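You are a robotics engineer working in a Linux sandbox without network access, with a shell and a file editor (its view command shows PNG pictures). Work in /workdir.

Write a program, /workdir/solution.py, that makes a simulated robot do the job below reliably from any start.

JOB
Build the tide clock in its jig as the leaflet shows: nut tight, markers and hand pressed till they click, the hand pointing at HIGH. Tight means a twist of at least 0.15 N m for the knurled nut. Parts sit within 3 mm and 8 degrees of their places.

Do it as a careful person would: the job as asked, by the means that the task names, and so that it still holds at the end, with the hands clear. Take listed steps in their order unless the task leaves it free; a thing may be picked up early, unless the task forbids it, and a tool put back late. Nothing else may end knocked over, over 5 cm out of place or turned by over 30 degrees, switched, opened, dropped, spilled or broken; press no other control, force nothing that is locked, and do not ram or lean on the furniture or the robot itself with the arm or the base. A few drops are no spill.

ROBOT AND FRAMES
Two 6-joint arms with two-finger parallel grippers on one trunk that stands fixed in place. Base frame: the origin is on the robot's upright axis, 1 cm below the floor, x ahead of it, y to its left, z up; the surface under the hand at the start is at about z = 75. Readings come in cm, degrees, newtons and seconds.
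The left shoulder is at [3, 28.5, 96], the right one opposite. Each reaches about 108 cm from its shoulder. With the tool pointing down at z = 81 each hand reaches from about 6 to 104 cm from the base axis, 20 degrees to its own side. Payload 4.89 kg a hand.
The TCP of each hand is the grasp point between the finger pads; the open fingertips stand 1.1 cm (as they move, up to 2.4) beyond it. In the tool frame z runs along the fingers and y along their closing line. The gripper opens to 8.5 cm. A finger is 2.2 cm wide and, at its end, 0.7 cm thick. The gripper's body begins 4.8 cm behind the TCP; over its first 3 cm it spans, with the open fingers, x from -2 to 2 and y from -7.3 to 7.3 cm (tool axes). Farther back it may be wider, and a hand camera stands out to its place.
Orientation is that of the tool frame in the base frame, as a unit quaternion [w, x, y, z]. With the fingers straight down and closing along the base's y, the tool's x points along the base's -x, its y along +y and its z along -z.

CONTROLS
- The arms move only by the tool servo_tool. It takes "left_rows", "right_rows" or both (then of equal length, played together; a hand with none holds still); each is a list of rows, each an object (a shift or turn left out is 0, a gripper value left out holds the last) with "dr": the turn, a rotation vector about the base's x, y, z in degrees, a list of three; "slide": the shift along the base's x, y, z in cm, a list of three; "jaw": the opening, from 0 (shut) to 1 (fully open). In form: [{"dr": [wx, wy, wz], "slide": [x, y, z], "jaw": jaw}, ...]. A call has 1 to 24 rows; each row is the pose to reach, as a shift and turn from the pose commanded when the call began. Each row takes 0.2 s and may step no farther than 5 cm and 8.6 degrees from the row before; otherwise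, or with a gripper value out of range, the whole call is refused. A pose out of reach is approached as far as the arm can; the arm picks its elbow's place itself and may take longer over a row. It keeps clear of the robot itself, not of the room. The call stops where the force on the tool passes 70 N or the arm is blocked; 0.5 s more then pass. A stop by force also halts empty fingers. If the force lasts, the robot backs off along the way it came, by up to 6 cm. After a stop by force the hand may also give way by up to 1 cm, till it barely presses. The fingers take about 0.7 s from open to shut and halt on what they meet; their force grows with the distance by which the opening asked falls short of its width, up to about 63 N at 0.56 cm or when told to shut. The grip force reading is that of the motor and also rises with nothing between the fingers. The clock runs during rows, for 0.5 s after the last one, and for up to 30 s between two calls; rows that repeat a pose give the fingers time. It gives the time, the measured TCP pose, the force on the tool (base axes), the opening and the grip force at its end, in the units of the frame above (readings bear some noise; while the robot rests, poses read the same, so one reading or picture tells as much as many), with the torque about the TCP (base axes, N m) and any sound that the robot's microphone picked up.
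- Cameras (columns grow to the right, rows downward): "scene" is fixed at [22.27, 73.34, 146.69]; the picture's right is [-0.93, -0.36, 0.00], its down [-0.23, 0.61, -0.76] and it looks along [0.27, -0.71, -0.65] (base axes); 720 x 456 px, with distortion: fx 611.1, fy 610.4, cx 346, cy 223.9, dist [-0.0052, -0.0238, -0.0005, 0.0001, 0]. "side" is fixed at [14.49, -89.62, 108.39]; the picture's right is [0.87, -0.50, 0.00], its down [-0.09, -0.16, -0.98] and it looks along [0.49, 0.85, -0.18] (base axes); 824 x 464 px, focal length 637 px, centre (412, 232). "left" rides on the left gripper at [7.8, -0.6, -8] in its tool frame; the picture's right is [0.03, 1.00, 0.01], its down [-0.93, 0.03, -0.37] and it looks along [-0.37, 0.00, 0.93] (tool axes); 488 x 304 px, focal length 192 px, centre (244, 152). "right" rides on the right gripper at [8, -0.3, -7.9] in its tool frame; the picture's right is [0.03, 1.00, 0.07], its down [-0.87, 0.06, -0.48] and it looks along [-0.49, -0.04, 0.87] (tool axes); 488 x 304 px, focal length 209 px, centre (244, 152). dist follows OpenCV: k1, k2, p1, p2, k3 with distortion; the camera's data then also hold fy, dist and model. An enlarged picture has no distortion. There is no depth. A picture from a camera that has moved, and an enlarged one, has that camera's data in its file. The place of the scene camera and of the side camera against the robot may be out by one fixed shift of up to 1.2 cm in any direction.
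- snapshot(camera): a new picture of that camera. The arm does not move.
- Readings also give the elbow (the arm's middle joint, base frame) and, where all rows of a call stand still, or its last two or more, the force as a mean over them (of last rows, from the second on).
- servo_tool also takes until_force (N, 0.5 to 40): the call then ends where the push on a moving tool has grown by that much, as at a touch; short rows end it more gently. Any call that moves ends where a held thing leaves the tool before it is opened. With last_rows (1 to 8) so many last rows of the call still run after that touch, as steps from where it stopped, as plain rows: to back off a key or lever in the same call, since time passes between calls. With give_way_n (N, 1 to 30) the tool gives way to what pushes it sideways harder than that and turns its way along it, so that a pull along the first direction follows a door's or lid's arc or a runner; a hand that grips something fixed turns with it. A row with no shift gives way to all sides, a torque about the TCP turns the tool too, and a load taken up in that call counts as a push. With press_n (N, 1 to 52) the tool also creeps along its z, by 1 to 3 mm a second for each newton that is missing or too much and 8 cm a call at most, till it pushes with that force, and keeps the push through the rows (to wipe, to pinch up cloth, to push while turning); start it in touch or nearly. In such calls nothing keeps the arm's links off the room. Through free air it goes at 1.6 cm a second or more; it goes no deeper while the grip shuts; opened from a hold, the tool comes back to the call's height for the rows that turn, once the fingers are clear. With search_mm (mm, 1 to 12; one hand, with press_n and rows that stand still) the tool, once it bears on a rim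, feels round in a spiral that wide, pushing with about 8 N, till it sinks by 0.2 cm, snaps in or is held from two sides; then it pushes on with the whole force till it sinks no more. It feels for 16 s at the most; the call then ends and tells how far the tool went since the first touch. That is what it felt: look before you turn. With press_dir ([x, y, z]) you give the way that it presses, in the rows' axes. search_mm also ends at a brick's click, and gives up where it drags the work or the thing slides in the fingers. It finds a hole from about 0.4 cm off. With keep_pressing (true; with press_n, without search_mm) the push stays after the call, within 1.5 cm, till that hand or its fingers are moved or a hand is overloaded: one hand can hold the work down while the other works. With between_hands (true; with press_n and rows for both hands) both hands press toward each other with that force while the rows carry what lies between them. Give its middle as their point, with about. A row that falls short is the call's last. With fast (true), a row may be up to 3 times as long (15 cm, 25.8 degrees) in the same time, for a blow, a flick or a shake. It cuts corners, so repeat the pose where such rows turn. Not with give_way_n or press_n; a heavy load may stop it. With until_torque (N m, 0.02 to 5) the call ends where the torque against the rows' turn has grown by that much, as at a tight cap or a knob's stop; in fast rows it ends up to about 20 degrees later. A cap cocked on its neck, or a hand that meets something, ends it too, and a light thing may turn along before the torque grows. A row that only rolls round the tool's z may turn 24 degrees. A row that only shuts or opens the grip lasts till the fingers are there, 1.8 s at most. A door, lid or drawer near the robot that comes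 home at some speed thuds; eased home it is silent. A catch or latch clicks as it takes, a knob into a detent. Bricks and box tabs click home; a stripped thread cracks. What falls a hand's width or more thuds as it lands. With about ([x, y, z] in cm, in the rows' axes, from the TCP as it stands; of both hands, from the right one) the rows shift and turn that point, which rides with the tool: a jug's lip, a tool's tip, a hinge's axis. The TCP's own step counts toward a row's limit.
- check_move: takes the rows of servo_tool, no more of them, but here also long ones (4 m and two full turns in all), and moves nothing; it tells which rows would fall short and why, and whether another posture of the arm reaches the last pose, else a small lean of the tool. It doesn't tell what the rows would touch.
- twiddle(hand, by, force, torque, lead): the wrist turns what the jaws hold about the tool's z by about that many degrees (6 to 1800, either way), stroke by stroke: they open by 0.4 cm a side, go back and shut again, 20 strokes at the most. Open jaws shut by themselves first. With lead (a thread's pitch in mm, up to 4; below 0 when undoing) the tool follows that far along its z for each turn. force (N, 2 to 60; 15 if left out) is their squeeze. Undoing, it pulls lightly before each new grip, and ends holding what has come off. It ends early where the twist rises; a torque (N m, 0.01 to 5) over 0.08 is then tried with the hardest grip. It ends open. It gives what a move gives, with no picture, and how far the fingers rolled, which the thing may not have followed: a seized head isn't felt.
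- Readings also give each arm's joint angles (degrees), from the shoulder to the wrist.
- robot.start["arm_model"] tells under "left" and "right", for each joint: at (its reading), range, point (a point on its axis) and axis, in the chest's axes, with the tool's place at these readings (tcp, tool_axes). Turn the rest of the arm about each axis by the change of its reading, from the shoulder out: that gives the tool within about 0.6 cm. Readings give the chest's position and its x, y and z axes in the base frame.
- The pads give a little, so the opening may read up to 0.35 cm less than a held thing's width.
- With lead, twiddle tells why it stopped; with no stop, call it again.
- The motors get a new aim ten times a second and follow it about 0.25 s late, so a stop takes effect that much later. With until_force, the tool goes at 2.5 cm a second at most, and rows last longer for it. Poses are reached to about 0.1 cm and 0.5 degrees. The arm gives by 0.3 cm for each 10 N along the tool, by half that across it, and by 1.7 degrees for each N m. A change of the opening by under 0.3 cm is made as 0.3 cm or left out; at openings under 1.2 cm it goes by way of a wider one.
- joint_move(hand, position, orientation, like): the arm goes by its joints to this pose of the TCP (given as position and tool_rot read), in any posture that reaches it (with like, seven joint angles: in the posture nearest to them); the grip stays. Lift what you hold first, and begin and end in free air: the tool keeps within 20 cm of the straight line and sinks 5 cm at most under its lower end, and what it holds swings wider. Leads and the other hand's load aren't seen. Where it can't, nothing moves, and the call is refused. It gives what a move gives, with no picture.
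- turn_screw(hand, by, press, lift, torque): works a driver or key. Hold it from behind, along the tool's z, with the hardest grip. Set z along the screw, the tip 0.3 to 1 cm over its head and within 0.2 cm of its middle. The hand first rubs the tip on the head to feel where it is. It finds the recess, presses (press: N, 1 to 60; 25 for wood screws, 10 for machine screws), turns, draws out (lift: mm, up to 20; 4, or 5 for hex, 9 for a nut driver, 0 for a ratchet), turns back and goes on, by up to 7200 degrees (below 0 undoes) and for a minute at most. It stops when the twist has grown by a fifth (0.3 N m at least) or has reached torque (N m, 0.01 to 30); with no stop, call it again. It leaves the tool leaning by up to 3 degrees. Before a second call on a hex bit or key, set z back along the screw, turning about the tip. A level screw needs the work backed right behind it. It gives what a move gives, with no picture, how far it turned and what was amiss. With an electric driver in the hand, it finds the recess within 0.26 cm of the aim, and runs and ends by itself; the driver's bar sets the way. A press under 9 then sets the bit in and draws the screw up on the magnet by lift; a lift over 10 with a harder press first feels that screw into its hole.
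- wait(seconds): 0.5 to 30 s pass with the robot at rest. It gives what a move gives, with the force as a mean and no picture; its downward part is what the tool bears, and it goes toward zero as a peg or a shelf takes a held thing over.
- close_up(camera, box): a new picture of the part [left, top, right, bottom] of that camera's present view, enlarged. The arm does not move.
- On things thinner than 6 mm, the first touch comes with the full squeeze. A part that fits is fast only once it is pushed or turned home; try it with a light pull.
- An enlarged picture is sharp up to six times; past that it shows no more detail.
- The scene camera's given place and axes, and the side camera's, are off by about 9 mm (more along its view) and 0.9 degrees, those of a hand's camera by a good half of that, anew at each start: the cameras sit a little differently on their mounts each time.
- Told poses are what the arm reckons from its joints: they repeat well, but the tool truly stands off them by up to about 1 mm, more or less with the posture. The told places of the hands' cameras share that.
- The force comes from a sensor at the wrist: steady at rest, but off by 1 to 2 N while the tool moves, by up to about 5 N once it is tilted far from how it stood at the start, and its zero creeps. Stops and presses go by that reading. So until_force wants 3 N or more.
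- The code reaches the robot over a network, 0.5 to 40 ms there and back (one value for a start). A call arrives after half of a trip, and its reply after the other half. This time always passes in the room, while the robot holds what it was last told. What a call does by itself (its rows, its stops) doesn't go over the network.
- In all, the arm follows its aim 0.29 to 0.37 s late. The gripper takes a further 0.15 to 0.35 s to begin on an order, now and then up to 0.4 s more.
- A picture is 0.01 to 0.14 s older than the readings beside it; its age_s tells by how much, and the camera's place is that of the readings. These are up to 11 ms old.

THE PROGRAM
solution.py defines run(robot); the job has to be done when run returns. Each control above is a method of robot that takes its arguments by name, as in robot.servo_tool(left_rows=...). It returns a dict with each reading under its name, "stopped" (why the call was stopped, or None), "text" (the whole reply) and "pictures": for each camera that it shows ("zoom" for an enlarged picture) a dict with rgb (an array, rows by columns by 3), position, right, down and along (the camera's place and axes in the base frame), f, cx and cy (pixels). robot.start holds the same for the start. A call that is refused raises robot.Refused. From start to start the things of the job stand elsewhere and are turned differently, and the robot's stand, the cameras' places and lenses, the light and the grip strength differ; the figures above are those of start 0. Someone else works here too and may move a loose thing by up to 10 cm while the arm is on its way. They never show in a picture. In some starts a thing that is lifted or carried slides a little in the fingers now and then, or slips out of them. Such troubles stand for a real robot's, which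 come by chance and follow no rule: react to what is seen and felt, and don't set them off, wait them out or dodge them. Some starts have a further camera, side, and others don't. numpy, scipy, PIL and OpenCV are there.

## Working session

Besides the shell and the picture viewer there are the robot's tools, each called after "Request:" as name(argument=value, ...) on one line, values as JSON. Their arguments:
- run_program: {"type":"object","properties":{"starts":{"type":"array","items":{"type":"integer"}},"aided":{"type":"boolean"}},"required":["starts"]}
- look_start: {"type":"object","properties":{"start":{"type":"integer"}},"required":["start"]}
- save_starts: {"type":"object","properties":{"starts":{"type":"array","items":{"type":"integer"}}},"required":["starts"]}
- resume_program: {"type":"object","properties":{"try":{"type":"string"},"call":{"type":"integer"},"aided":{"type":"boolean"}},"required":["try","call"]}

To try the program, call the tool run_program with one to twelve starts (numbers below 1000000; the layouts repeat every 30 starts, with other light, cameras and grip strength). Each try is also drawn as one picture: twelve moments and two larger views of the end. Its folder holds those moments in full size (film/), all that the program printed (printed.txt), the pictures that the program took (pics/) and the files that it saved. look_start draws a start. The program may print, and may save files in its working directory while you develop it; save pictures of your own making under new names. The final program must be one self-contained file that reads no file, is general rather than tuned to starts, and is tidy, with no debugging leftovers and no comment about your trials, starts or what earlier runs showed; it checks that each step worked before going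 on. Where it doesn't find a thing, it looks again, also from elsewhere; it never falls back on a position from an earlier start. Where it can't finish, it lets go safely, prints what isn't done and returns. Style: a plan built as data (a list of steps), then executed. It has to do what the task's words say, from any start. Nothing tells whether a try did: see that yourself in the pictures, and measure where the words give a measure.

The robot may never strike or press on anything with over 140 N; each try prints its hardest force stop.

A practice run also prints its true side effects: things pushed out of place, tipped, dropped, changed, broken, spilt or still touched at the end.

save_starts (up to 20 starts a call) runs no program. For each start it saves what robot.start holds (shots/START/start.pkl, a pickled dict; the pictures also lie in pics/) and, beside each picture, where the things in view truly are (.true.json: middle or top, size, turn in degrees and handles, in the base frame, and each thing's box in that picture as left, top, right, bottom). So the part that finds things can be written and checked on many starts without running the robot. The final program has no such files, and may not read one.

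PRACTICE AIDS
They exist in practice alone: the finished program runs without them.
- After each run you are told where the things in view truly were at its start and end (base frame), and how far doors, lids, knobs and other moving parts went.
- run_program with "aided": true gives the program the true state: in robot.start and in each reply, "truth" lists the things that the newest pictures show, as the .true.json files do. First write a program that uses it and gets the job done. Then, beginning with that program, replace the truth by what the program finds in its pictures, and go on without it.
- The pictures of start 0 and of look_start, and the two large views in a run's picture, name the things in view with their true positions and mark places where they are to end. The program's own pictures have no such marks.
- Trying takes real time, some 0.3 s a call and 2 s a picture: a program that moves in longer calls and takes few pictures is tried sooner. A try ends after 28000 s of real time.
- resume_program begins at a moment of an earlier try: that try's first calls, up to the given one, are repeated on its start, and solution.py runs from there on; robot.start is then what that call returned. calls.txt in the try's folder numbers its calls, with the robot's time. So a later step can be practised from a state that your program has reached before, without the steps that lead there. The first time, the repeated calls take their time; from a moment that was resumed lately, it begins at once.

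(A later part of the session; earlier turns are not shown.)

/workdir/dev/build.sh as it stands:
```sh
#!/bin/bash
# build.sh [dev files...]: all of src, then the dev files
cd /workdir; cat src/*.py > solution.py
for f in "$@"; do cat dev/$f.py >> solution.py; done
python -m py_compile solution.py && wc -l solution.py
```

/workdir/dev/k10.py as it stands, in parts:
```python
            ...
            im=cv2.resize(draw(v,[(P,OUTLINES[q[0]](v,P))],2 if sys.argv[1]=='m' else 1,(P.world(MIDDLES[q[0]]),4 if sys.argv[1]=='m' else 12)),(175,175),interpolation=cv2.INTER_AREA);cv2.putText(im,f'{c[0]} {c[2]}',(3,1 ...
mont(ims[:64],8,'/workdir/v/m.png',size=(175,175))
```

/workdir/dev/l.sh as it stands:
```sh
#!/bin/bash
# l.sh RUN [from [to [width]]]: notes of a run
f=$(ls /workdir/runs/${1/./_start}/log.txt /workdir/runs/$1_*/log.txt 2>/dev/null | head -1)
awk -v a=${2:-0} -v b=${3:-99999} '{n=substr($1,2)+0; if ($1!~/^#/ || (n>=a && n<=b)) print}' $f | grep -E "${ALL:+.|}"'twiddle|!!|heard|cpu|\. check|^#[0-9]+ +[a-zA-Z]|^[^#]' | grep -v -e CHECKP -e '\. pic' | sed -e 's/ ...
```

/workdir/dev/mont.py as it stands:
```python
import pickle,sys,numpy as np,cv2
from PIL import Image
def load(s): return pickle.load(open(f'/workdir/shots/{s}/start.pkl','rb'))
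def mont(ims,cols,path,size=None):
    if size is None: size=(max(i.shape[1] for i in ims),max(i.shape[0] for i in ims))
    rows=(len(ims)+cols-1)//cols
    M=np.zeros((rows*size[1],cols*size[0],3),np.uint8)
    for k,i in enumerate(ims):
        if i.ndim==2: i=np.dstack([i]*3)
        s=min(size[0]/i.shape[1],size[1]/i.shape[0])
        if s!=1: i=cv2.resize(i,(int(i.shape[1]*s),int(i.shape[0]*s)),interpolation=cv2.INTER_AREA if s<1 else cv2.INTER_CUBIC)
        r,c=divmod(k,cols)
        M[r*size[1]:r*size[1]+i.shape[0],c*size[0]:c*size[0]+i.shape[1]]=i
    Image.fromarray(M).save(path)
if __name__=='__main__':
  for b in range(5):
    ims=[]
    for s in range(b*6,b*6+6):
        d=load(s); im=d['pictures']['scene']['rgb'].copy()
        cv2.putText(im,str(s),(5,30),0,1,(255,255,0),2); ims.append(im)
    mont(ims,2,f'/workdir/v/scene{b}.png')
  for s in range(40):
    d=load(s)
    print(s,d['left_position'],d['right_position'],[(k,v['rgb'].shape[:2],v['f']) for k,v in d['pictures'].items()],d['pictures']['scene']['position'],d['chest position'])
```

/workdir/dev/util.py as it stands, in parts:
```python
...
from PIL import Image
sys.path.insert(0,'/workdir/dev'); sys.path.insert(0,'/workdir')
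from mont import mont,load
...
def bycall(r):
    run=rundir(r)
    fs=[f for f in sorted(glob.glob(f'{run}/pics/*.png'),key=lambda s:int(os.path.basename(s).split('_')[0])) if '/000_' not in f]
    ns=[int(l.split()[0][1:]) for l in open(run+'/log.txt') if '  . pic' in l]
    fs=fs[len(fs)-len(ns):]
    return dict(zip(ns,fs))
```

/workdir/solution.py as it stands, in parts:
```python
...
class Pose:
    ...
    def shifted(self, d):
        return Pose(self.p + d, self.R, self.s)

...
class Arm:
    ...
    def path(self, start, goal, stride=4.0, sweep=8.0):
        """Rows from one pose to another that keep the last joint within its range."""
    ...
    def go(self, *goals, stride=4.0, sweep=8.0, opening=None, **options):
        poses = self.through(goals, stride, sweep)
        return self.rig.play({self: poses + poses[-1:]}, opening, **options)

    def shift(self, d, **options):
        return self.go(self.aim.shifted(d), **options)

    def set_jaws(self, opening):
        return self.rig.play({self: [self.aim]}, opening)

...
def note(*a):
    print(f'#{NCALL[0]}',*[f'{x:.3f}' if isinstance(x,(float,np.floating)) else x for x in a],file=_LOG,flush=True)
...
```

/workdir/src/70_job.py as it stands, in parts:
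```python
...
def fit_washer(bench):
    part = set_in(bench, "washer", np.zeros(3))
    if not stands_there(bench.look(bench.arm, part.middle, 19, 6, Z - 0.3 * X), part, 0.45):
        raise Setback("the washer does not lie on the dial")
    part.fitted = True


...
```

Request:
run_program(starts=[88,95,61,72,83,104])

```text
start 88: the program ran to its end; ended at 558 s after 311 calls; force stops 0; side effects: none; picture: runs/061_start88/film.png
truly, at the start (base frame, cm): clock movement middle [36.0, 35.9, 75.6], turned -100.0 degrees; tide dial middle [51.2, 28.7, 77.9], turned 90.0 degrees; dial washer middle [38.2, -3.8, 74.6], turned 171.0 degrees; sea glass marker middle [49.0, -11.2, 74.9], turned -163.0 degrees; sea glass marker middle [44.3, -11.6, 74.9], turned 138.0 degrees; sea glass marker middle [58.5, -25.7, 74.0], turned -3.0 degrees; sea glass marker middle [42.3, -27.5, 74.0], turned 49.0 degrees; sea glass marker middle [63.0, -13.1, 74.0], turned -35.0 degrees; sea glass marker middle [48.2, -2.4, 74.9], turned -87.0 degrees; sea glass marker middle [44.0, -7.2, 74.9], turned 21.0 degrees; sea glass marker middle [48.6, -6.8, 74.9], turned 129.0 degrees; sea glass marker middle [58.1, -0.5, 74.0], turned 38.0 degrees; sea glass marker middle [58.3, -9.5, 74.0], turned 68.0 degrees; sea glass marker middle [58.0, 4.7, 74.2], turned 1.0 degrees; sea glass marker middle [70.4, -18.2, 74.0], turned 107.0 degrees; knurled nut middle [32.1, 2.4, 73.6], turned 92.0 degrees
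truly, at the end (base frame, cm): clock movement middle [47.6, 11.6, 76.8], turned -90.0 degrees; tide dial middle [46.5, 11.6, 76.5], turned -90.0 degrees; dial washer middle [46.4, 11.6, 77.2], turned -176.0 degrees; sea glass marker middle [49.0, -11.2, 74.9], turned -163.0 degrees; sea glass marker middle [44.3, -11.6, 74.9], turned 138.0 degrees; sea glass marker middle [58.5, -25.7, 74.0], turned -3.0 degrees; sea glass marker middle [42.3, -27.5, 74.0], turned 49.0 degrees; sea glass marker middle [63.0, -13.1, 74.0], turned -35.0 degrees; sea glass marker middle [48.2, -2.4, 74.9], turned -87.0 degrees; sea glass marker middle [44.0, -7.2, 74.9], turned 21.0 degrees; sea glass marker middle [48.6, -6.8, 74.9], turned 129.0 degrees; sea glass marker middle [58.1, -0.5, 74.0], turned 38.0 degrees; sea glass marker middle [58.3, -9.5, 74.0], turned 68.0 degrees; sea glass marker middle [58.0, 4.7, 74.2], turned 1.0 degrees; sea glass marker middle [70.4, -18.2, 74.0], turned 107.0 degrees; knurled nut middle [46.4, 11.6, 77.8], turned -77.0 degrees
set the movement into the jig: the movement slipped out of the fingers
screw the nut tight: the nut slipped out of the fingers

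start 95: the program ran to its end; ended at 563 s after 310 calls; force stops 0; side effects: none; picture: runs/061_start95/film.png
truly, at the start (base frame, cm): clock movement middle [35.0, 14.9, 77.3], turned -20.0 degrees; tide dial middle [49.6, 14.7, 79.7], turned -86.0 degrees; dial washer middle [37.9, -24.5, 76.3], turned 165.0 degrees; sea glass marker middle [42.0, -38.3, 76.6], turned 35.0 degrees; sea glass marker middle [47.3, -34.3, 76.6], turned 70.0 degrees; sea glass marker middle [60.7, -38.1, 75.6], turned 113.0 degrees; sea glass marker middle [43.5, -24.7, 76.6], turned -21.0 degrees; sea glass marker middle [47.8, -29.8, 76.6], turned -124.0 degrees; sea glass marker middle [58.6, -16.6, 75.8], turned 5.0 degrees; sea glass marker middle [43.0, -29.2, 76.6], turned 174.0 degrees; sea glass marker middle [61.2, -34.0, 75.6], turned -54.0 degrees; sea glass marker middle [45.8, -20.2, 75.6], turned -110.0 degrees; sea glass marker middle [52.5, -30.3, 76.6], turned 154.0 degrees; sea glass marker middle [42.5, -33.8, 76.6], turned -8.0 degrees; sea glass marker middle [51.1, -46.1, 75.6], turned -172.0 degrees; knurled nut middle [30.5, -21.5, 75.2], turned -12.0 degrees
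truly, at the end (base frame, cm): clock movement middle [48.0, -7.9, 78.5], turned -92.0 degrees; tide dial middle [46.8, -7.9, 78.3], turned -92.0 degrees; dial washer middle [46.8, -7.9, 79.0], turned -169.0 degrees; sea glass marker middle [42.0, -38.3, 76.6], turned 35.0 degrees; sea glass marker middle [47.3, -34.3, 76.6], turned 70.0 degrees; sea glass marker middle [60.7, -38.1, 75.6], turned 113.0 degrees; sea glass marker middle [43.5, -24.7, 76.6], turned -21.0 degrees; sea glass marker middle [47.8, -29.8, 76.6], turned -124.0 degrees; sea glass marker middle [58.6, -16.6, 75.8], turned 5.0 degrees; sea glass marker middle [43.0, -29.2, 76.6], turned 174.0 degrees; sea glass marker middle [61.2, -34.0, 75.6], turned -54.0 degrees; sea glass marker middle [45.8, -20.2, 75.6], turned -110.0 degrees; sea glass marker middle [52.5, -30.3, 76.6], turned 154.0 degrees; sea glass marker middle [42.5, -33.8, 76.6], turned -8.0 degrees; sea glass marker middle [51.1, -46.1, 75.6], turned -172.0 degrees; knurled nut middle [46.8, -7.9, 79.6], turned -149.0 degrees
set the movement into the jig: the movement slipped out of the fingers
screw the nut tight: the nut slipped out of the fingers
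screw the nut tight: the nut slipped out of the fingers

start 61: the program ran to its end; ended at 498 s after 276 calls; force stops 0; side effects: none; picture: runs/061_start61/film.png
truly, at the start (base frame, cm): clock movement middle [43.2, 17.7, 77.5], turned 84.0 degrees; tide dial middle [64.6, 22.9, 79.9], turned 15.0 degrees; dial washer middle [47.7, -17.5, 76.5], turned -27.0 degrees; sea glass marker middle [58.2, -18.5, 76.8], turned 119.0 degrees; sea glass marker middle [53.3, -17.8, 76.8], turned -180.0 degrees; sea glass marker middle [73.6, -36.8, 75.8], turned 80.0 degrees; sea glass marker middle [56.9, -40.6, 75.8], turned -168.0 degrees; sea glass marker middle [71.0, -25.7, 75.8], turned -71.0 degrees; sea glass marker middle [56.9, -27.8, 76.8], turned 133.0 degrees; sea glass marker middle [62.5, -23.8, 76.8], turned 156.0 degrees; sea glass marker middle [57.6, -23.1, 76.8], turned 77.0 degrees; sea glass marker middle [73.3, -9.3, 75.8], turned -31.0 degrees; sea glass marker middle [52.7, -22.5, 76.8], turned -9.0 degrees; sea glass marker middle [52.1, -27.1, 76.8], turned -129.0 degrees; sea glass marker middle [83.6, -30.6, 75.8], turned 43.0 degrees; knurled nut middle [47.3, -21.2, 75.8], turned -8.0 degrees
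truly, at the end (base frame, cm): clock movement middle [61.9, -2.7, 78.8], turned -93.0 degrees; tide dial middle [60.5, -2.6, 78.5], turned -92.0 degrees; dial washer middle [60.6, -2.6, 79.3], turned 17.0 degrees; sea glass marker middle [58.2, -18.5, 76.8], turned 119.0 degrees; sea glass marker middle [53.3, -17.8, 76.8], turned -180.0 degrees; sea glass marker middle [73.6, -36.8, 75.8], turned 80.0 degrees; sea glass marker middle [56.9, -40.6, 75.8], turned -168.0 degrees; sea glass marker middle [71.0, -25.7, 75.8], turned -71.0 degrees; sea glass marker middle [56.9, -27.8, 76.8], turned 133.0 degrees; sea glass marker middle [62.5, -23.8, 76.8], turned 156.0 degrees; sea glass marker middle [57.6, -23.1, 76.8], turned 77.0 degrees; sea glass marker middle [73.3, -9.3, 75.8], turned -31.0 degrees; sea glass marker middle [52.7, -22.5, 76.8], turned -9.0 degrees; sea glass marker middle [52.1, -27.1, 76.8], turned -129.0 degrees; sea glass marker middle [83.6, -30.6, 75.8], turned 43.0 degrees; knurled nut middle [60.6, -2.7, 79.9], turned -1.0 degrees
set the movement into the jig: the movement slipped out of the fingers
screw the nut tight: the nut slipped out of the fingers

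start 72: the program ran to its end; ended at 504 s after 274 calls; force stops 0; side effects: none; picture: runs/061_start72/film.png
truly, at the start (base frame, cm): clock movement middle [31.6, 5.8, 76.5], turned -93.0 degrees; tide dial middle [44.3, 36.5, 79.1], turned -8.0 degrees; dial washer middle [47.2, -12.7, 75.6], turned -180.0 degrees; sea glass marker middle [55.2, -21.9, 75.9], turned -155.0 degrees; sea glass marker middle [47.6, -7.4, 75.0], turned 148.0 degrees; sea glass marker middle [70.8, -28.9, 75.0], turned 42.0 degrees; sea glass marker middle [56.5, -13.8, 75.9], turned -131.0 degrees; sea glass marker middle [54.5, -26.0, 75.9], turned 93.0 degrees; sea glass marker middle [65.2, -10.0, 75.0], turned 104.0 degrees; sea glass marker middle [50.3, -25.3, 75.9], turned -166.0 degrees; sea glass marker middle [75.1, -19.6, 75.0], turned 152.0 degrees; sea glass marker middle [51.6, -17.2, 75.9], turned -6.0 degrees; sea glass marker middle [65.4, -17.7, 75.0], turned -150.0 degrees; sea glass marker middle [50.9, -21.2, 75.9], turned -10.0 degrees; sea glass marker middle [55.9, -17.9, 75.9], turned -180.0 degrees; knurled nut middle [40.2, -18.9, 74.7], turned -81.0 degrees
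truly, at the end (base frame, cm): clock movement middle [51.3, 5.3, 77.6], turned -84.0 degrees; tide dial middle [50.2, 5.2, 77.4], turned -84.0 degrees; dial washer middle [50.1, 5.2, 78.1], turned -160.0 degrees; sea glass marker middle [55.2, -21.9, 75.9], turned -155.0 degrees; sea glass marker middle [47.6, -7.4, 75.0], turned 148.0 degrees; sea glass marker middle [70.8, -28.9, 75.0], turned 42.0 degrees; sea glass marker middle [56.5, -13.8, 75.9], turned -131.0 degrees; sea glass marker middle [54.5, -26.0, 75.9], turned 93.0 degrees; sea glass marker middle [65.2, -10.0, 75.0], turned 104.0 degrees; sea glass marker middle [50.3, -25.3, 75.9], turned -166.0 degrees; sea glass marker middle [75.1, -19.6, 75.0], turned 152.0 degrees; sea glass marker middle [51.6, -17.2, 75.9], turned -6.0 degrees; sea glass marker middle [65.4, -17.7, 75.0], turned -150.0 degrees; sea glass marker middle [50.9, -21.2, 75.9], turned -10.0 degrees; sea glass marker middle [55.9, -17.9, 75.9], turned -180.0 degrees; knurled nut middle [50.2, 5.2, 78.6], turned 46.0 degrees
set the movement into the jig: the movement slipped out of the fingers
screw the nut tight: the nut slipped out of the fingers

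start 83: the program ran to its end; ended at 507 s after 297 calls; force stops 0; side effects: none; picture: runs/061_start83/film.png
truly, at the start (base frame, cm): clock movement middle [36.4, 11.2, 77.3], turned -81.0 degrees; tide dial middle [41.2, 45.3, 80.0], turned -60.0 degrees; dial washer middle [46.7, -0.7, 76.4], turned 24.0 degrees; sea glass marker middle [57.2, -7.3, 76.6], turned -172.0 degrees; sea glass marker middle [56.7, -3.2, 76.6], turned -13.0 degrees; sea glass marker middle [51.8, -20.7, 75.7], turned -99.0 degrees; sea glass marker middle [52.1, -16.2, 75.7], turned 9.0 degrees; sea glass marker middle [68.3, -9.0, 75.7], turned 11.0 degrees; sea glass marker middle [57.4, 6.5, 75.7], turned -114.0 degrees; sea glass marker middle [62.1, -10.9, 76.6], turned 22.0 degrees; sea glass marker middle [52.3, -3.8, 76.6], turned -107.0 degrees; sea glass marker middle [63.7, 10.2, 75.7], turned 124.0 degrees; sea glass marker middle [61.0, -2.6, 76.6], turned -111.0 degrees; sea glass marker middle [50.0, 5.6, 75.7], turned 121.0 degrees; sea glass marker middle [52.9, -7.9, 76.6], turned 20.0 degrees; knurled nut middle [33.7, -5.0, 75.4], turned -1.0 degrees
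truly, at the end (base frame, cm): clock movement middle [51.3, 17.6, 78.4], turned -84.0 degrees; tide dial middle [50.1, 17.5, 78.2], turned -84.0 degrees; dial washer middle [50.1, 17.5, 78.8], turned 47.0 degrees; sea glass marker middle [57.2, -7.3, 76.6], turned -172.0 degrees; sea glass marker middle [56.7, -3.2, 76.6], turned -13.0 degrees; sea glass marker middle [51.8, -20.7, 75.7], turned -99.0 degrees; sea glass marker middle [52.1, -16.2, 75.7], turned 9.0 degrees; sea glass marker middle [68.3, -9.0, 75.7], turned 11.0 degrees; sea glass marker middle [57.4, 6.5, 75.7], turned -114.0 degrees; sea glass marker middle [62.1, -10.9, 76.6], turned 22.0 degrees; sea glass marker middle [52.3, -3.8, 76.6], turned -107.0 degrees; sea glass marker middle [63.7, 10.2, 75.7], turned 124.0 degrees; sea glass marker middle [61.0, -2.6, 76.6], turned -111.0 degrees; sea glass marker middle [50.0, 5.6, 75.7], turned 121.0 degrees; sea glass marker middle [52.9, -7.9, 76.6], turned 20.0 degrees; knurled nut middle [50.1, 17.5, 79.4], turned -59.0 degrees
set the movement into the jig: the movement slipped out of the fingers
screw the nut tight: the nut is no longer where it was
screw the nut tight: the nut slipped out of the fingers

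start 104: the program ran to its end; ended at 537 s after 274 calls; force stops 0; side effects: none; picture: runs/061_start104/film.png
truly, at the start (base frame, cm): clock movement middle [41.5, 14.8, 76.3], turned 163.0 degrees; tide dial middle [55.8, 28.3, 78.8], turned 68.0 degrees; dial washer middle [45.5, -9.0, 75.3], turned 7.0 degrees; sea glass marker middle [56.5, -15.6, 75.6], turned -171.0 degrees; sea glass marker middle [60.3, -10.7, 75.6], turned -2.0 degrees; sea glass marker middle [71.3, -15.0, 74.7], turned -8.0 degrees; sea glass marker middle [38.8, -12.4, 74.7], turned 96.0 degrees; sea glass marker middle [75.8, -20.7, 74.7], turned -11.0 degrees; sea glass marker middle [55.2, -7.1, 75.6], turned 175.0 degrees; sea glass marker middle [55.8, -11.4, 75.6], turned -171.0 degrees; sea glass marker middle [51.3, -12.0, 75.6], turned -130.0 degrees; sea glass marker middle [69.5, -6.6, 74.7], turned -121.0 degrees; sea glass marker middle [52.0, -16.3, 75.6], turned 45.0 degrees; sea glass marker middle [55.7, -2.2, 74.7], turned 109.0 degrees; sea glass marker middle [63.6, -26.9, 74.7], turned -130.0 degrees; knurled nut middle [46.8, -10.7, 74.7], turned 26.0 degrees
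truly, at the end (base frame, cm): clock movement middle [57.5, 9.5, 77.5], turned -93.0 degrees; tide dial middle [56.4, 9.6, 77.2], turned -93.0 degrees; dial washer middle [56.4, 9.6, 77.9], turned 75.0 degrees; sea glass marker middle [56.5, -15.6, 75.6], turned -171.0 degrees; sea glass marker middle [60.3, -10.7, 75.6], turned -2.0 degrees; sea glass marker middle [71.3, -15.0, 74.7], turned -8.0 degrees; sea glass marker middle [38.8, -12.4, 74.7], turned 96.0 degrees; sea glass marker middle [75.8, -20.7, 74.7], turned -11.0 degrees; sea glass marker middle [55.2, -7.1, 75.6], turned 175.0 degrees; sea glass marker middle [55.8, -11.4, 75.6], turned -171.0 degrees; sea glass marker middle [51.3, -12.0, 75.6], turned -130.0 degrees; sea glass marker middle [69.5, -6.6, 74.7], turned -121.0 degrees; sea glass marker middle [52.0, -16.3, 75.6], turned 45.0 degrees; sea glass marker middle [55.7, -2.2, 74.7], turned 109.0 degrees; sea glass marker middle [63.6, -26.9, 74.7], turned -130.0 degrees; knurled nut middle [56.3, 9.6, 78.4], turned 62.0 degrees
set the movement into the jig: the movement slipped out of the fingers
screw the nut tight: the nut slipped out of the fingers
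```

```bash
cd /workdir && cp dev/solution_054.py solution.py; for s in 88 95 61 72 83 104; do echo "== $s"; sed -n '/STEP put the washer/,$p' runs/061_start$s/log.txt | grep -E "CONTROL|DROPPED|stands|made out|nut top|take nut|twiddle" | sed -E 's/\{.hand.*lead.: 1.0\}//; s/R\[.*\] w/w/; s/L\[.*\] w/w/; s/  */ /g; s/the twist at the wrist rose to the //; s/> (right|left).*//; s/^#//; s/stands ([a-z ]*)\[.*\]/st \1/; s/, .fingers.*//' | tr '\n' '|' | cut -c1-1000; echo; done
python - <<'E'
import sys,re;sys.path.insert(0,'/workdir/dev')
from util import *
ims=[]
for s in (88,95,61,72,83,104):
    r=f'061_start{s}';B=bycall(r)
    for l in open(f'/workdir/runs/{r}/log.txt'):
        if 'DROPPED nut' in l:
            n=int(l.split()[0][1:]);k=min(x for x in B if x>n)
            im=np.array(Image.open(B[k]).convert('RGB'))[::-1,::-1].copy();cv2.putText(im,f'{s} #{k}',(3,18),0,.6,(255,255,0),2);ims.append(im)
mont(ims,4,'/workdir/v/m.png',size=(350,218))
E
```

```text
== 88
228 st washer  0.265|228 CONTROL washer look False|231 st washer  0.233|231 CONTROL washer False|235 st washer  0.702|255 st washer  0.853|258 st nut  0.438|258 CONTROL nut False|261 st marker  0.000|261 CONTROL marker False|267 made out nut <[32.04 2.37 73.18] yaw-0.0 tilt0.0> 0.904 [ 0.32 -0.64]|270 take nut <[32.04 2.37 73.18] yaw-0.0 tilt0.0|271 st nut  0.843|281 DROPPED nut [-0.19 0.09 2.15]|287 st nut  0.985|291 . t437.2 twiddle w3.25 g0.1 {'fingers rolled': 1050.0, 'strokes': 7}|294 . t506.6 twiddle w3.25 g0.0 {'fingers rolled': 1050.0, 'strokes': 7}|297 . t538.7 twiddle w3.25 g0.1 {'stopped': 'torque asked for'|301 nut top 0.162|

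== 95
191 st washer  0.265|191 CONTROL washer look False|194 st washer  0.224|194 CONTROL washer False|198 st washer  0.529|217 st washer  0.903|220 st nut  0.525|220 CONTROL nut False|223 st marker  0.000|223 CONTROL marker False|229 made out nut <[ 30.53 -21.5 74.79] yaw0.0 tilt0.0> 0.887 [ 0.17 -1.3 ]|235 take nut <[ 30.53 -21.5 74.79] yaw0.0 tilt0.0|236 st nut  0.936|246 DROPPED nut [-0.23 -0.4 2.43]|252 st nut  0.570|258 made out nut <[46.45 -8.38 80.2 ] axis95 tilt90.0> 0.400 [ 0.21 -0.65]|258 made out hand <[ 46.03 -11.92 78.81] axis-148 tilt48.0> 0.472 [ 0.21 -0.65]|261 st washer  0.432|261 st marker  1.000|261 st marker  1.000|261 st marker  1.000|261 st marker  1.000|261 st marker  0.000|267 made out nut <[ 44.96 -11.25 79.02] yaw0.0 tilt0.0> 0.891 [ 0.18 -1.28]|270 take nut <[ 44.96 -11.25 79.02] yaw0.0 tilt0.0|271 st nut  0.917|281 DROPPED nut [-0. -0.16 2.63]|287 st nut  0.881|291 . t437.7 twiddle w3.39 g0.1 {'fingers rolled': 1050.0, 'strokes': 7}|294 . t510.4 twiddle w3.39 g0.

== 61
195 st washer  0.281|195 CONTROL washer look False|198 st washer  0.270|198 CONTROL washer False|202 st washer  0.711|221 st washer  0.925|224 st nut  0.432|224 CONTROL nut False|227 st marker  0.000|227 CONTROL marker False|233 made out nut <[ 47.34 -21.16 75.46] yaw0.0 tilt0.0> 0.922 [ 0.22 -1.06]|236 take nut <[ 47.34 -21.16 75.46] yaw0.0 tilt0.0|237 st nut  0.914|247 DROPPED nut [-0.1 -0.11 2.03]|253 st nut  0.890|257 . t385.4 twiddle w3.48 g0.0 {'fingers rolled': 1050.0, 'strokes': 7}|260 . t457.7 twiddle w3.48 g0.0 {'fingers rolled': 1050.0, 'strokes': 7}|263 . t479.9 twiddle w3.48 g0.1 {'stopped': 'torque asked for'|267 nut top 0.109|

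== 72
193 st washer  0.257|193 CONTROL washer look False|196 st washer  0.177|196 CONTROL washer False|200 st washer  0.835|219 st washer  0.857|222 st nut  0.523|222 CONTROL nut False|225 st marker  0.000|225 CONTROL marker False|231 made out nut <[ 40.29 -18.87 74.34] yaw0.0 tilt0.0> 0.978 [ 0.22 -1.01]|234 take nut <[ 40.29 -18.87 74.34] yaw0.0 tilt0.0|235 st nut  0.943|245 DROPPED nut [0.18 0.03 2.7 ]|251 st nut  0.945|255 . t379.9 twiddle w3.08 g0.2 {'fingers rolled': 1060.0, 'strokes': 7}|258 . t451.5 twiddle w3.08 g0.1 {'fingers rolled': 1060.0, 'strokes': 7}|261 . t485.5 twiddle w3.08 g0.1 {'stopped': 'torque asked for'|265 nut top 0.101|

== 83
195 st washer  0.245|195 CONTROL washer look False|198 st washer  0.337|198 CONTROL washer False|202 st washer  0.893|222 st washer  0.859|225 st nut  0.496|225 CONTROL nut False|228 st marker  0.000|228 CONTROL marker False|234 made out nut <[33.66 -5. 75.02] yaw0.0 tilt0.0> 0.921 [ 0.26 -0.79]|237 take nut <[33.66 -5. 75.02] yaw0.0 tilt0.0|238 st nut  0.000|246 made out hand <[33.64 -5.02 75.07] yaw-134.3 tilt0.0> 0.000 [ 0.3 -1. ]|246 made out hand <[34.36 -5.72 74.43] yaw-134.3 tilt0.0> 0.000 [ 0.3 -1. ]|249 st marker  1.000|249 st marker  1.000|249 st marker  1.000|255 made out nut <[ 32.53 -14.52 75.03] yaw0.0 tilt0.0> 0.906 [ 0.26 -0.8 ]|258 take nut <[ 32.53 -14.52 75.03] yaw0.0 tilt0.0|259 st nut  0.958|269 DROPPED nut [ 0.14 -0.21 2.04]|275 st nut  1.000|279 . t417.7 twiddle w3.13 g0.1 {'fingers rolled': 1070.0, 'strokes': 7}|283 . t486.6 twiddle w3.13 g0.0 {'stopped': 'torque asked for'|287 nut top 0.136|

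== 104
192 st washer  0.243|192 CONTROL washer look False|195 st washer  0.245|195 CONTROL washer False|199 st washer  0.923|218 st washer  0.837|221 st nut  0.448|221 CONTROL nut False|224 st marker  0.000|224 CONTROL marker False|230 made out nut <[ 46.86 -10.68 74.35] yaw0.0 tilt0.0> 0.930 [ 0.32 -1.35]|233 take nut <[ 46.86 -10.68 74.35] yaw0.0 tilt0.0|234 st nut  0.946|244 DROPPED nut [0.32 0.21 2.35]|250 st nut  0.866|254 . t399.0 twiddle w3.19 g0.1 {'fingers rolled': 1060.0, 'strokes': 7}|257 . t471.9 twiddle w3.17 g0.1 {'fingers rolled': 1060.0, 'strokes': 7}|260 . t516.8 twiddle w3.19 g0.0 {'stopped': 'torque asked for'|264 nut top 0.139|
```

View /workdir/v/m.png

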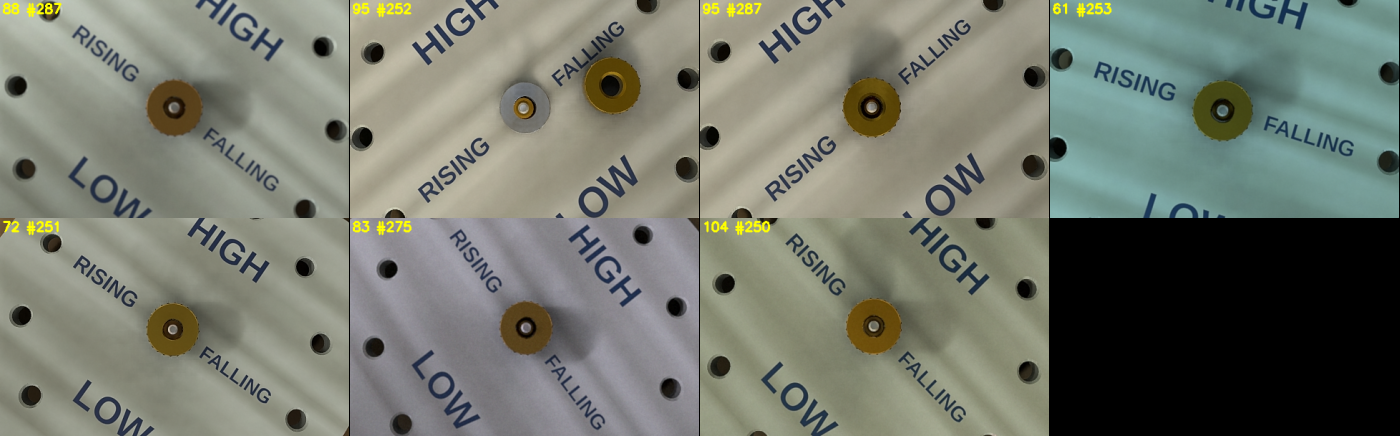

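```bash
cd /workdir && sed -i 's/Z - 0.3 \* X), part, 0.45)/Z - 0.3 * X), part, 0.5)/' src/70_job.py && dev/build.sh trace full stressl && cat >> solution.py <<'E'
_LATE={'washer':1,'white marker':2,'green marker':2,'hand':2}
_bring=bring
def bring(b,name,place):
    p=_bring(b,name,place)
    if name=='nut' and not _DONE['silent']:
        _DONE['silent']=1;a=b.arm;home=a.aim;w=a.opening;d=b.dial.R@[3.2,2.0,0]
        a.go(home.shifted(2.5*Z),home.shifted(2.5*Z+d),home.shifted(d-0.3*Z),stride=0.8);a.held=None
        a.set_jaws(w+0.7);a.shift(3*Z);a.set_jaws(w-0.5);a.go(home.shifted(2.5*Z),home,stride=0.8);a.held=p
        note('DROPPED nut silently')
    return p
E
```

```text
2685 solution.py
```

Request:
run_program(starts=[93,76,85,109])

```text
start 93: the program ran to its end; ended at 1806 s after 1181 calls; force stops 0; side effects: none; picture: runs/062_start93/film.png
truly, at the start (base frame, cm): clock movement middle [44.6, 18.4, 75.7], turned -132.0 degrees; tide dial middle [57.8, 30.4, 78.0], turned -91.0 degrees; dial washer middle [56.3, -13.9, 74.7], turned -165.0 degrees; sea glass marker middle [72.0, -16.7, 75.0], turned -28.0 degrees; sea glass marker middle [62.4, -17.5, 75.0], turned -153.0 degrees; sea glass marker middle [78.1, -27.5, 74.0], turned -15.0 degrees; sea glass marker middle [51.4, -22.6, 74.0], turned -91.0 degrees; sea glass marker middle [67.2, -17.1, 75.0], turned 144.0 degrees; sea glass marker middle [76.7, -9.8, 74.0], turned -144.0 degrees; sea glass marker middle [67.6, -21.7, 75.0], turned 63.0 degrees; sea glass marker middle [81.4, -23.2, 74.0], turned -74.0 degrees; sea glass marker middle [66.8, -12.5, 75.0], turned 110.0 degrees; sea glass marker middle [62.8, -22.1, 75.0], turned 100.0 degrees;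 sea glass marker middle [62.0, -13.0, 75.0], turned 37.0 degrees; sea glass marker middle [71.0, -32.9, 74.0], turned 9.0 degrees; knurled nut middle [44.2, -15.1, 73.6], turned 157.0 degrees
truly, at the end (base frame, cm): clock movement middle [64.3, 3.5, 77.0], turned -84.0 degrees; tide dial middle [63.1, 3.4, 76.7], turned -85.0 degrees; dial washer middle [63.0, 3.3, 78.2], turned -166.0 degrees; sea glass marker middle [72.0, -16.7, 75.0], turned -28.0 degrees; sea glass marker middle [62.4, -17.5, 75.0], turned -153.0 degrees; sea glass marker middle [78.1, -27.5, 74.0], turned -15.0 degrees; sea glass marker middle [51.4, -22.6, 74.0], turned -91.0 degrees; sea glass marker middle [67.2, -17.1, 75.0], turned 144.0 degrees; sea glass marker middle [76.7, -9.8, 74.0], turned -144.0 degrees; sea glass marker middle [67.6, -21.7, 75.0], turned 63.0 degrees; sea glass marker middle [81.4, -23.2, 74.0], turned -74.0 degrees; sea glass marker middle [66.8, -12.5, 75.0], turned 110.0 degrees; sea glass marker middle [62.8, -22.1, 75.0], turned 100.0 degrees; sea glass marker middle [62.0, -13.0, 75.0], turned 37.0 degrees; sea glass marker middle [71.0, -32.9, 74.0], turned 9.0 degrees; knurled nut middle [44.2, -15.1, 73.6], turned 157.0 degrees
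put the washer on: the washer slipped out of the fingers
put the washer on: no washer was found
put the washer on: no washer was found
put the washer on: no washer was found
put the washer on: no washer was found
put the washer on: no washer was found
put the washer on: no washer was found
ersist
    raise Setback("could not " + step.title)
<run_path>.Setback: could not put the washer on

start 76: the program ran to its end; ended at 2968 s after 1837 calls; force stops 0; side effects: none; picture: runs/062_start76/film.png
truly, at the start (base frame, cm): clock movement middle [43.6, 8.3, 76.6], turned 168.0 degrees; tide dial middle [60.5, 28.6, 79.3], turned -62.0 degrees; dial washer middle [57.6, -5.9, 75.7], turned -178.0 degrees; sea glass marker middle [62.7, -6.5, 76.0], turned -129.0 degrees; sea glass marker middle [61.2, -14.8, 76.0], turned 170.0 degrees; sea glass marker middle [64.8, -19.7, 76.0], turned -161.0 degrees; sea glass marker middle [74.9, -28.9, 75.1], turned -44.0 degrees; sea glass marker middle [65.5, -15.5, 76.0], turned 16.0 degrees; sea glass marker middle [67.0, -7.2, 76.0], turned -119.0 degrees; sea glass marker middle [69.8, -16.3, 76.0], turned 95.0 degrees; sea glass marker middle [66.2, -11.4, 76.0], turned -59.0 degrees; sea glass marker middle [64.5, -1.5, 75.1], turned 56.0 degrees; sea glass marker middle [70.6, -12.2, 76.0], turned -12.0 degrees; sea glass marker middle [61.9, -10.6, 76.0], turned 72.0 degrees; sea glass marker middle [82.6, -23.4, 75.1], turned 8.0 degrees; knurled nut middle [42.5, -4.6, 74.7], turned -27.0 degrees
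truly, at the end (base frame, cm): clock movement middle [63.1, 11.0, 77.8], turned -84.0 degrees; tide dial middle [62.0, 10.8, 77.6], turned -84.0 degrees; dial washer middle [61.9, 10.9, 78.2], turned -166.0 degrees; sea glass marker middle [68.5, 11.5, 78.3], turned -123.0 degrees; sea glass marker middle [65.9, 5.4, 78.3], turned 176.0 degrees; sea glass marker middle [59.3, 4.7, 78.3], turned 175.0 degrees; sea glass marker middle [62.7, 4.2, 78.3], turned 159.0 degrees; sea glass marker middle [56.6, 6.9, 78.3], turned -54.0 degrees; sea glass marker middle [68.0, 8.1, 78.3], turned 75.0 degrees; sea glass marker middle [55.4, 10.1, 78.3], turned 117.0 degrees; sea glass marker middle [58.1, 16.1, 78.3], turned -38.0 degrees; sea glass marker middle [67.3, 14.7, 78.3], turned -53.0 degrees; sea glass marker middle [61.3, 17.4, 78.3], turned 37.0 degrees; sea glass marker middle [55.9, 13.5, 78.3], turned 123.0 degrees; sea glass marker middle [64.7, 16.8, 78.3], turned -68.0 degrees; knurled nut middle [62.0, 10.8, 78.8], turned -162.0 degrees
put the washer on: the washer slipped out of the fingers
screw the nut tight: the nut is not on the spindle
press the white marker in at 3 o'clock: the white marker slipped out of the fingers
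press the white marker in at 3 o'clock: the white marker slipped out of the fingers
press the white marker in at 9 o'clock: no white marker was found
press the white marker in at 9 o'clock: no white marker was found
press the white marker in at 9 o'clock: no white marker was found
press the green marker in at 1 o'clock: the green marker slipped out of the fingers
press the green marker in at 1 o'clock: the green marker slipped out of the fingers
press the hand on, pointing at HIGH: the hand slipped out of the fingers
press the hand on, pointing at HIGH: the hand slipped out of the fingers
DONE

start 85: the program ran to its end; ended at 1522 s after 1011 calls; force stops 0; side effects: none; picture: runs/062_start85/film.png
truly, at the start (base frame, cm): clock movement middle [25.5, 16.9, 76.2], turned -16.0 degrees; tide dial middle [45.8, 31.1, 78.6], turned 11.0 degrees; dial washer middle [30.5, -3.7, 75.3], turned -167.0 degrees; sea glass marker middle [35.7, -3.4, 75.5], turned -118.0 degrees; sea glass marker middle [35.5, -7.7, 75.5], turned -177.0 degrees; sea glass marker middle [47.0, -27.3, 74.6], turned 23.0 degrees; sea glass marker middle [35.3, -11.9, 75.5], turned 9.0 degrees; sea glass marker middle [35.2, -16.1, 75.5], turned -95.0 degrees; sea glass marker middle [58.0, 5.9, 74.6], turned 147.0 degrees; sea glass marker middle [39.6, -16.3, 75.5], turned -66.0 degrees; sea glass marker middle [53.5, -10.9, 74.6], turned -112.0 degrees; sea glass marker middle [52.0, -0.7, 74.6], turned 168.0 degrees; sea glass marker middle [56.3, -0.8, 74.6], turned -156.0 degrees; sea glass marker middle [39.9, -7.8, 75.5], turned 139.0 degrees; sea glass marker middle [39.8, -12.1, 75.5], turned 151.0 degrees; knurled nut middle [30.5, -7.3, 74.6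], turned 20.0 degrees
truly, at the end (base frame, cm): clock movement middle [46.1, 13.7, 77.3], turned -90.0 degrees; tide dial middle [44.9, 13.7, 77.1], turned -90.0 degrees; dial washer middle [44.9, 13.7, 77.8], turned -172.0 degrees; sea glass marker middle [51.5, 13.7, 77.8], turned -119.0 degrees; sea glass marker middle [48.2, 7.9, 77.8], turned -176.0 degrees; sea glass marker middle [39.1, 10.4, 77.8], turned -51.0 degrees; sea glass marker middle [44.9, 20.3, 77.8], turned -120.0 degrees; sea glass marker middle [50.6, 10.3, 77.8], turned -49.0 degrees; sea glass marker middle [41.6, 7.9, 77.8], turned -90.0 degrees; sea glass marker middle [38.3, 13.7, 77.8], turned -65.0 degrees; sea glass marker middle [50.6, 17.0, 77.8], turned -75.0 degrees; sea glass marker middle [48.2, 19.4, 77.8], turned 0.0 degrees; sea glass marker middle [44.9, 7.1, 77.8], turned 157.0 degrees; sea glass marker middle [39.2, 17.0, 77.8], turned -21.0 degrees; sea glass marker middle [41.6, 19.4, 77.8], turned -57.0 degrees; knurled nut middle [44.9, 13.7, 78.3], turned -104.0 degrees
put the washer on: the washer slipped out of the fingers
screw the nut tight: the nut is not on the spindle
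press the white marker in at 3 o'clock: the white marker slipped out of the fingers
press the white marker in at 3 o'clock: the white marker slipped out of the fingers
press the green marker in at 7 o'clock: the green marker slipped out of the fingers
press the green marker in at 7 o'clock: the green marker slipped out of the fingers
press the hand on, pointing at HIGH: the hand slipped out of the fingers
DONE

start 109: the program ran to its end; ended at 663 s after 519 calls; force stops 6, the hardest at 241 N; side effects: tide nut is still touched; picture: runs/062_start109/film.png
truly, at the start (base frame, cm): clock movement middle [33.9, 22.7, 76.8], turned 72.0 degrees; tide dial middle [52.0, 22.8, 79.4], turned -176.0 degrees; dial washer middle [28.0, -18.0, 75.9], turned 1.0 degrees; sea glass marker middle [42.7, -17.1, 76.2], turned -5.0 degrees; sea glass marker middle [33.7, -26.2, 76.2], turned 172.0 degrees; sea glass marker middle [46.0, -38.2, 75.2], turned -80.0 degrees; sea glass marker middle [59.7, -36.8, 75.2], turned -4.0 degrees; sea glass marker middle [49.9, -15.4, 75.2], turned -94.0 degrees; sea glass marker middle [33.4, -17.3, 76.2], turned 146.0 degrees; sea glass marker middle [38.1, -17.2, 76.2], turned 12.0 degrees; sea glass marker middle [38.2, -21.6, 76.2], turned -28.0 degrees; sea glass marker middle [38.3, -26.0, 76.2], turned -175.0 degrees; sea glass marker middle [57.1, -11.8, 75.2], turned 59.0 degrees; sea glass marker middle [33.6, -21.7, 76.2], turned 35.0 degrees; sea glass marker middle [49.7, -27.9, 75.2], turned 6.0 degrees; knurled nut middle [29.4, -27.6, 75.2], turned -38.0 degrees
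truly, at the end (base frame, cm): clock movement middle [41.2, 70.8, 110.7], turned -55.0 degrees; tide dial middle [40.3, 70.1, 110.1], turned -55.0 degrees; dial washer middle [40.0, 70.1, 110.8], turned 52.0 degrees; sea glass marker middle [42.7, -17.1, 76.2], turned -5.0 degrees; sea glass marker middle [33.7, -26.2, 76.2], turned 172.0 degrees; sea glass marker middle [46.0, -38.2, 75.2], turned -80.0 degrees; sea glass marker middle [59.7, -36.8, 75.2], turned -4.0 degrees; sea glass marker middle [49.9, -15.4, 75.2], turned -94.0 degrees; sea glass marker middle [33.4, -17.3, 76.2], turned 146.0 degrees; sea glass marker middle [38.1, -17.2, 76.2], turned 12.0 degrees; sea glass marker middle [38.2, -21.6, 76.2], turned -28.0 degrees; sea glass marker middle [38.3, -26.0, 76.2], turned -175.0 degrees; sea glass marker middle [57.1, -11.8, 75.2], turned 59.0 degrees; sea glass marker middle [33.6, -21.7, 76.2], turned 35.0 degrees; sea glass marker middle [49.7, -27.9, 75.2], turned 6.0 degrees; knurled nut middle [39.9, 69.9, 111.9], turned 149.0 degrees
put the washer on: the washer slipped out of the fingers
screw the nut tight: the nut is not on the spindle
screw the nut tight: the nut did not go into its place
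screw the nut tight: the left arm was stopped on its way
screw the nut tight: the left arm was stopped on its way
screw the nut tight: the left arm was stopped on its way
screw the nut tight: the left arm was stopped on its way
screw the nut tight: the left arm was stopped on its way
sist
    raise Setback("could not " + step.title)
<run_path>.Setback: could not screw the nut tight

While standing down: the left arm was stopped on its way
```

```bash
cd /workdir && cp dev/solution_054.py solution.py; a=$(grep "silently" runs/062_start109/log.txt | cut -d' ' -f1 | tr -d '#'); grep -E "stands washer|DROPPED" runs/062_start109/log.txt | cut -c1-80; ALL=1 dev/l.sh 062.109 $a 9999 400 | sed -E 's/ T\[[^]]*\]//; s/!! //; s/.stops so far.: //; s/.stopped.: .stopped in //' > /tmp/l.txt; grep -E "made out|take|bring|regauge|seat|felt|SETBACK|measured" /tmp/l.txt | cut -c1-130 | awk '!/felt/ || ++n%6==1'; grep -n -B3 -A1 "passed its" /tmp/l.txt | cut -d: -f2- | cut -c1-190 | head -50
```

```text
#168 stands washer [ 0.03 -0.1   0.  ] 1.000
#171 stands washer [-0.04  0.03  0.  ] 0.247
#174 stands washer [-0.03  0.02  0.  ] 0.320
#178 stands washer [ 0.12 -0.04  0.  ] 0.696
#188 DROPPED washer [-0.14 -0.1   3.31]
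#194 stands washer [0.03 0.06 0.  ] 0.864
#197 stands washer [0.06 0.05 0.  ] 0.893
#239 DROPPED nut silently
#241 SETBACK screw the nut tight Setback('the nut is not on the spindle') fit_nut fit_nut
#249 made out hand <[49.38 2.75 79.19] axis123 tilt145.4> 0.356 [ 0.3 -1. ]
#249 made out hand <[49.69 2.94 79.95] axis147 tilt154.3> 0.398 [ 0.3 -1. ]
#258 made out nut <[48.99 3.07 79.85] yaw0.0 tilt0.0> 0.866 [ 0.36 -1.07]
#261 take nut <[48.99 3.07 79.85] yaw0.0 tilt0.0> left <[48.99 3.07 82.43] yaw-180.0 tilt180.0> -5.276 3.304 True 0.000
#267 bring nut <[45.89 1.04 81.88] yaw150.7 tilt179.9>
#268 regauge nut [0.03 0.07 0.02] 1.037 0.891
#268 seat [-0.01 0.01 -0. ] 0.000
#275 felt [0. 0. 0.] [-0.05 0.09 0. ] 0.563 0.120 [ 0.2 -0.6 12.8]
#314 felt [ 0.11 -0.19 0. ] [ 0.04 -0.14 0. ] 0.553 0.120 [ 0. -0.5 12.3]
#353 felt [-0.45 0. 0. ] [-0.49 0.03 0. ] 0.563 0.120 [-0.1 -0.8 9.7]
#387 bring nut <[45.88 0.96 81.89] yaw150.7 tilt179.9>
#388 regauge nut [-0.02 -0.05 -0.02] 1.030 0.889
#388 seat [-0.01 0.01 -0. ] 0.000
#402 felt [0.22 0. 0. ] [0.18 0.01 0. ] 0.572 0.120 [-0.4 -2. 12.8]
#441 felt [0.45 0. 0. ] [0.4 0.03 0. ] 0.571 0.120 [-0.3 -0.9 12.3]
#478 felt [-0.36 -0.26 0. ] [-0.36 -0.26 0. ] 0.572 0.120 [-1.1 0.8 11.8]
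#499 SETBACK screw the nut tight Setback('the nut did not go into its place') fit_nut fit_nut bring bring
#502 SETBACK screw the nut tight Setback('the left arm was stopped on its way') recover free_hand lay_down hover
#505 SETBACK screw the nut tight Setback('the left arm was stopped on its way') recover free_hand lay_down hover
#508 SETBACK screw the nut tight Setback('the left arm was stopped on its way') recover free_hand lay_down hover
#511 SETBACK screw the nut tight Setback('the left arm was stopped on its way') recover free_hand lay_down hover
#514 SETBACK screw the nut tight Setback('the left arm was stopped on its way') recover free_hand lay_down hover
295-#499 . t639.7 L[46.15 0.89 83.59] F[ 0.1 -1. -3. ] w2.13 g22.4 
296-#499 SETBACK screw the nut tight Setback('the nut did not go into its place') fit_nut fit_nut bring bring
297-#500 . t641.4 L[46.09 0.78 86.31] F[ 0.2 -1.2 -2.7] w2.13 g23.0 
#502 . t644.1 L[37.61 18.96 81.3 ] F[-2.8 -0.7 2.4] w2.13 g22.9 {row 10 (left hand): the force on the tool passed its limit at 120 N (the readings are from after the stop)', '1, the hardest 
299-#502 SETBACK screw the nut tight Setback('the left arm was stopped on its way') recover free_hand lay_down hover
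300-#503 . t645.9 L[37.62 19. 85.26] F[-0.2 -1.9 -2.1] w2.13 g23.0 {'1, the hardest at 120 N'}
#505 . t647.1 L[37.66 18.97 81.31] F[-1.1 -1.2 1.3] w2.13 g23.1 {row 3 (left hand): the force on the tool passed its limit at 169 N (the readings are from after the stop)', '2, the hardest a
302-#505 SETBACK screw the nut tight Setback('the left arm was stopped on its way') recover free_hand lay_down hover
303-#506 . t649.0 L[37.7 19.01 85.21] F[-0.2 -0.4 -2.3] w2.13 g22.9 {'2, the hardest at 169 N'}
#508 . t650.2 L[37.77 19. 81.32] F[-0.8 -1.3 -0.6] w2.13 g23.1 {row 3 (left hand): the force on the tool passed its limit at 241 N (the readings are from after the stop)', '3, the hardest at
305-#508 SETBACK screw the nut tight Setback('the left arm was stopped on its way') recover free_hand lay_down hover
306-#509 . t652.0 L[37.76 18.99 85.24] F[ 0.1 -1.4 -3. ] w2.13 g23.1 {'3, the hardest at 241 N'}
#511 . t653.2 L[37.8 18.9 81.33] F[-0.9 -1.5 -1.1] w2.13 g22.8 {row 3 (left hand): the force on the tool passed its limit at 210 N (the readings are from after the stop)', '4, the hardest at
308-#511 SETBACK screw the nut tight Setback('the left arm was stopped on its way') recover free_hand lay_down hover
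309-#512 . t655.1 L[37.83 18.87 85.24] F[ 0.1 -1.1 -2.4] w2.13 g22.5 {'4, the hardest at 241 N'}
#514 . t656.3 L[37.85 18.89 81.29] F[-1.6 -1.9 -0.6] w2.13 g23.5 {row 3 (left hand): the force on the tool passed its limit at 185 N (the readings are from after the stop)', '5, the hardest 
311-#514 SETBACK screw the nut tight Setback('the left arm was stopped on its way') recover free_hand lay_down hover
--
317- raise Setback("could not " + step.title)
 could not screw the nut tight
319-#515 . t658.1 L[37.81 18.89 85.27] F[ 0.3 -1.9 -2.5] w2.13 g22.9 {'5, the hardest at 241 N'}
#517 . t659.4 L[37.75 18.95 81.25] F[-2.3 -1.9 2.2] w2.13 g23.1 {row 3 (left hand): the force on the tool passed its limit at 168 N (the readings are from after the stop)', '6, the hardest a
321-#519 . t663.5 L[ 39.96 69.99 113.95] F[-0.4 -0.7 -2.4] w2.13 g22.8 {'6, the hardest at 241 N'}
```

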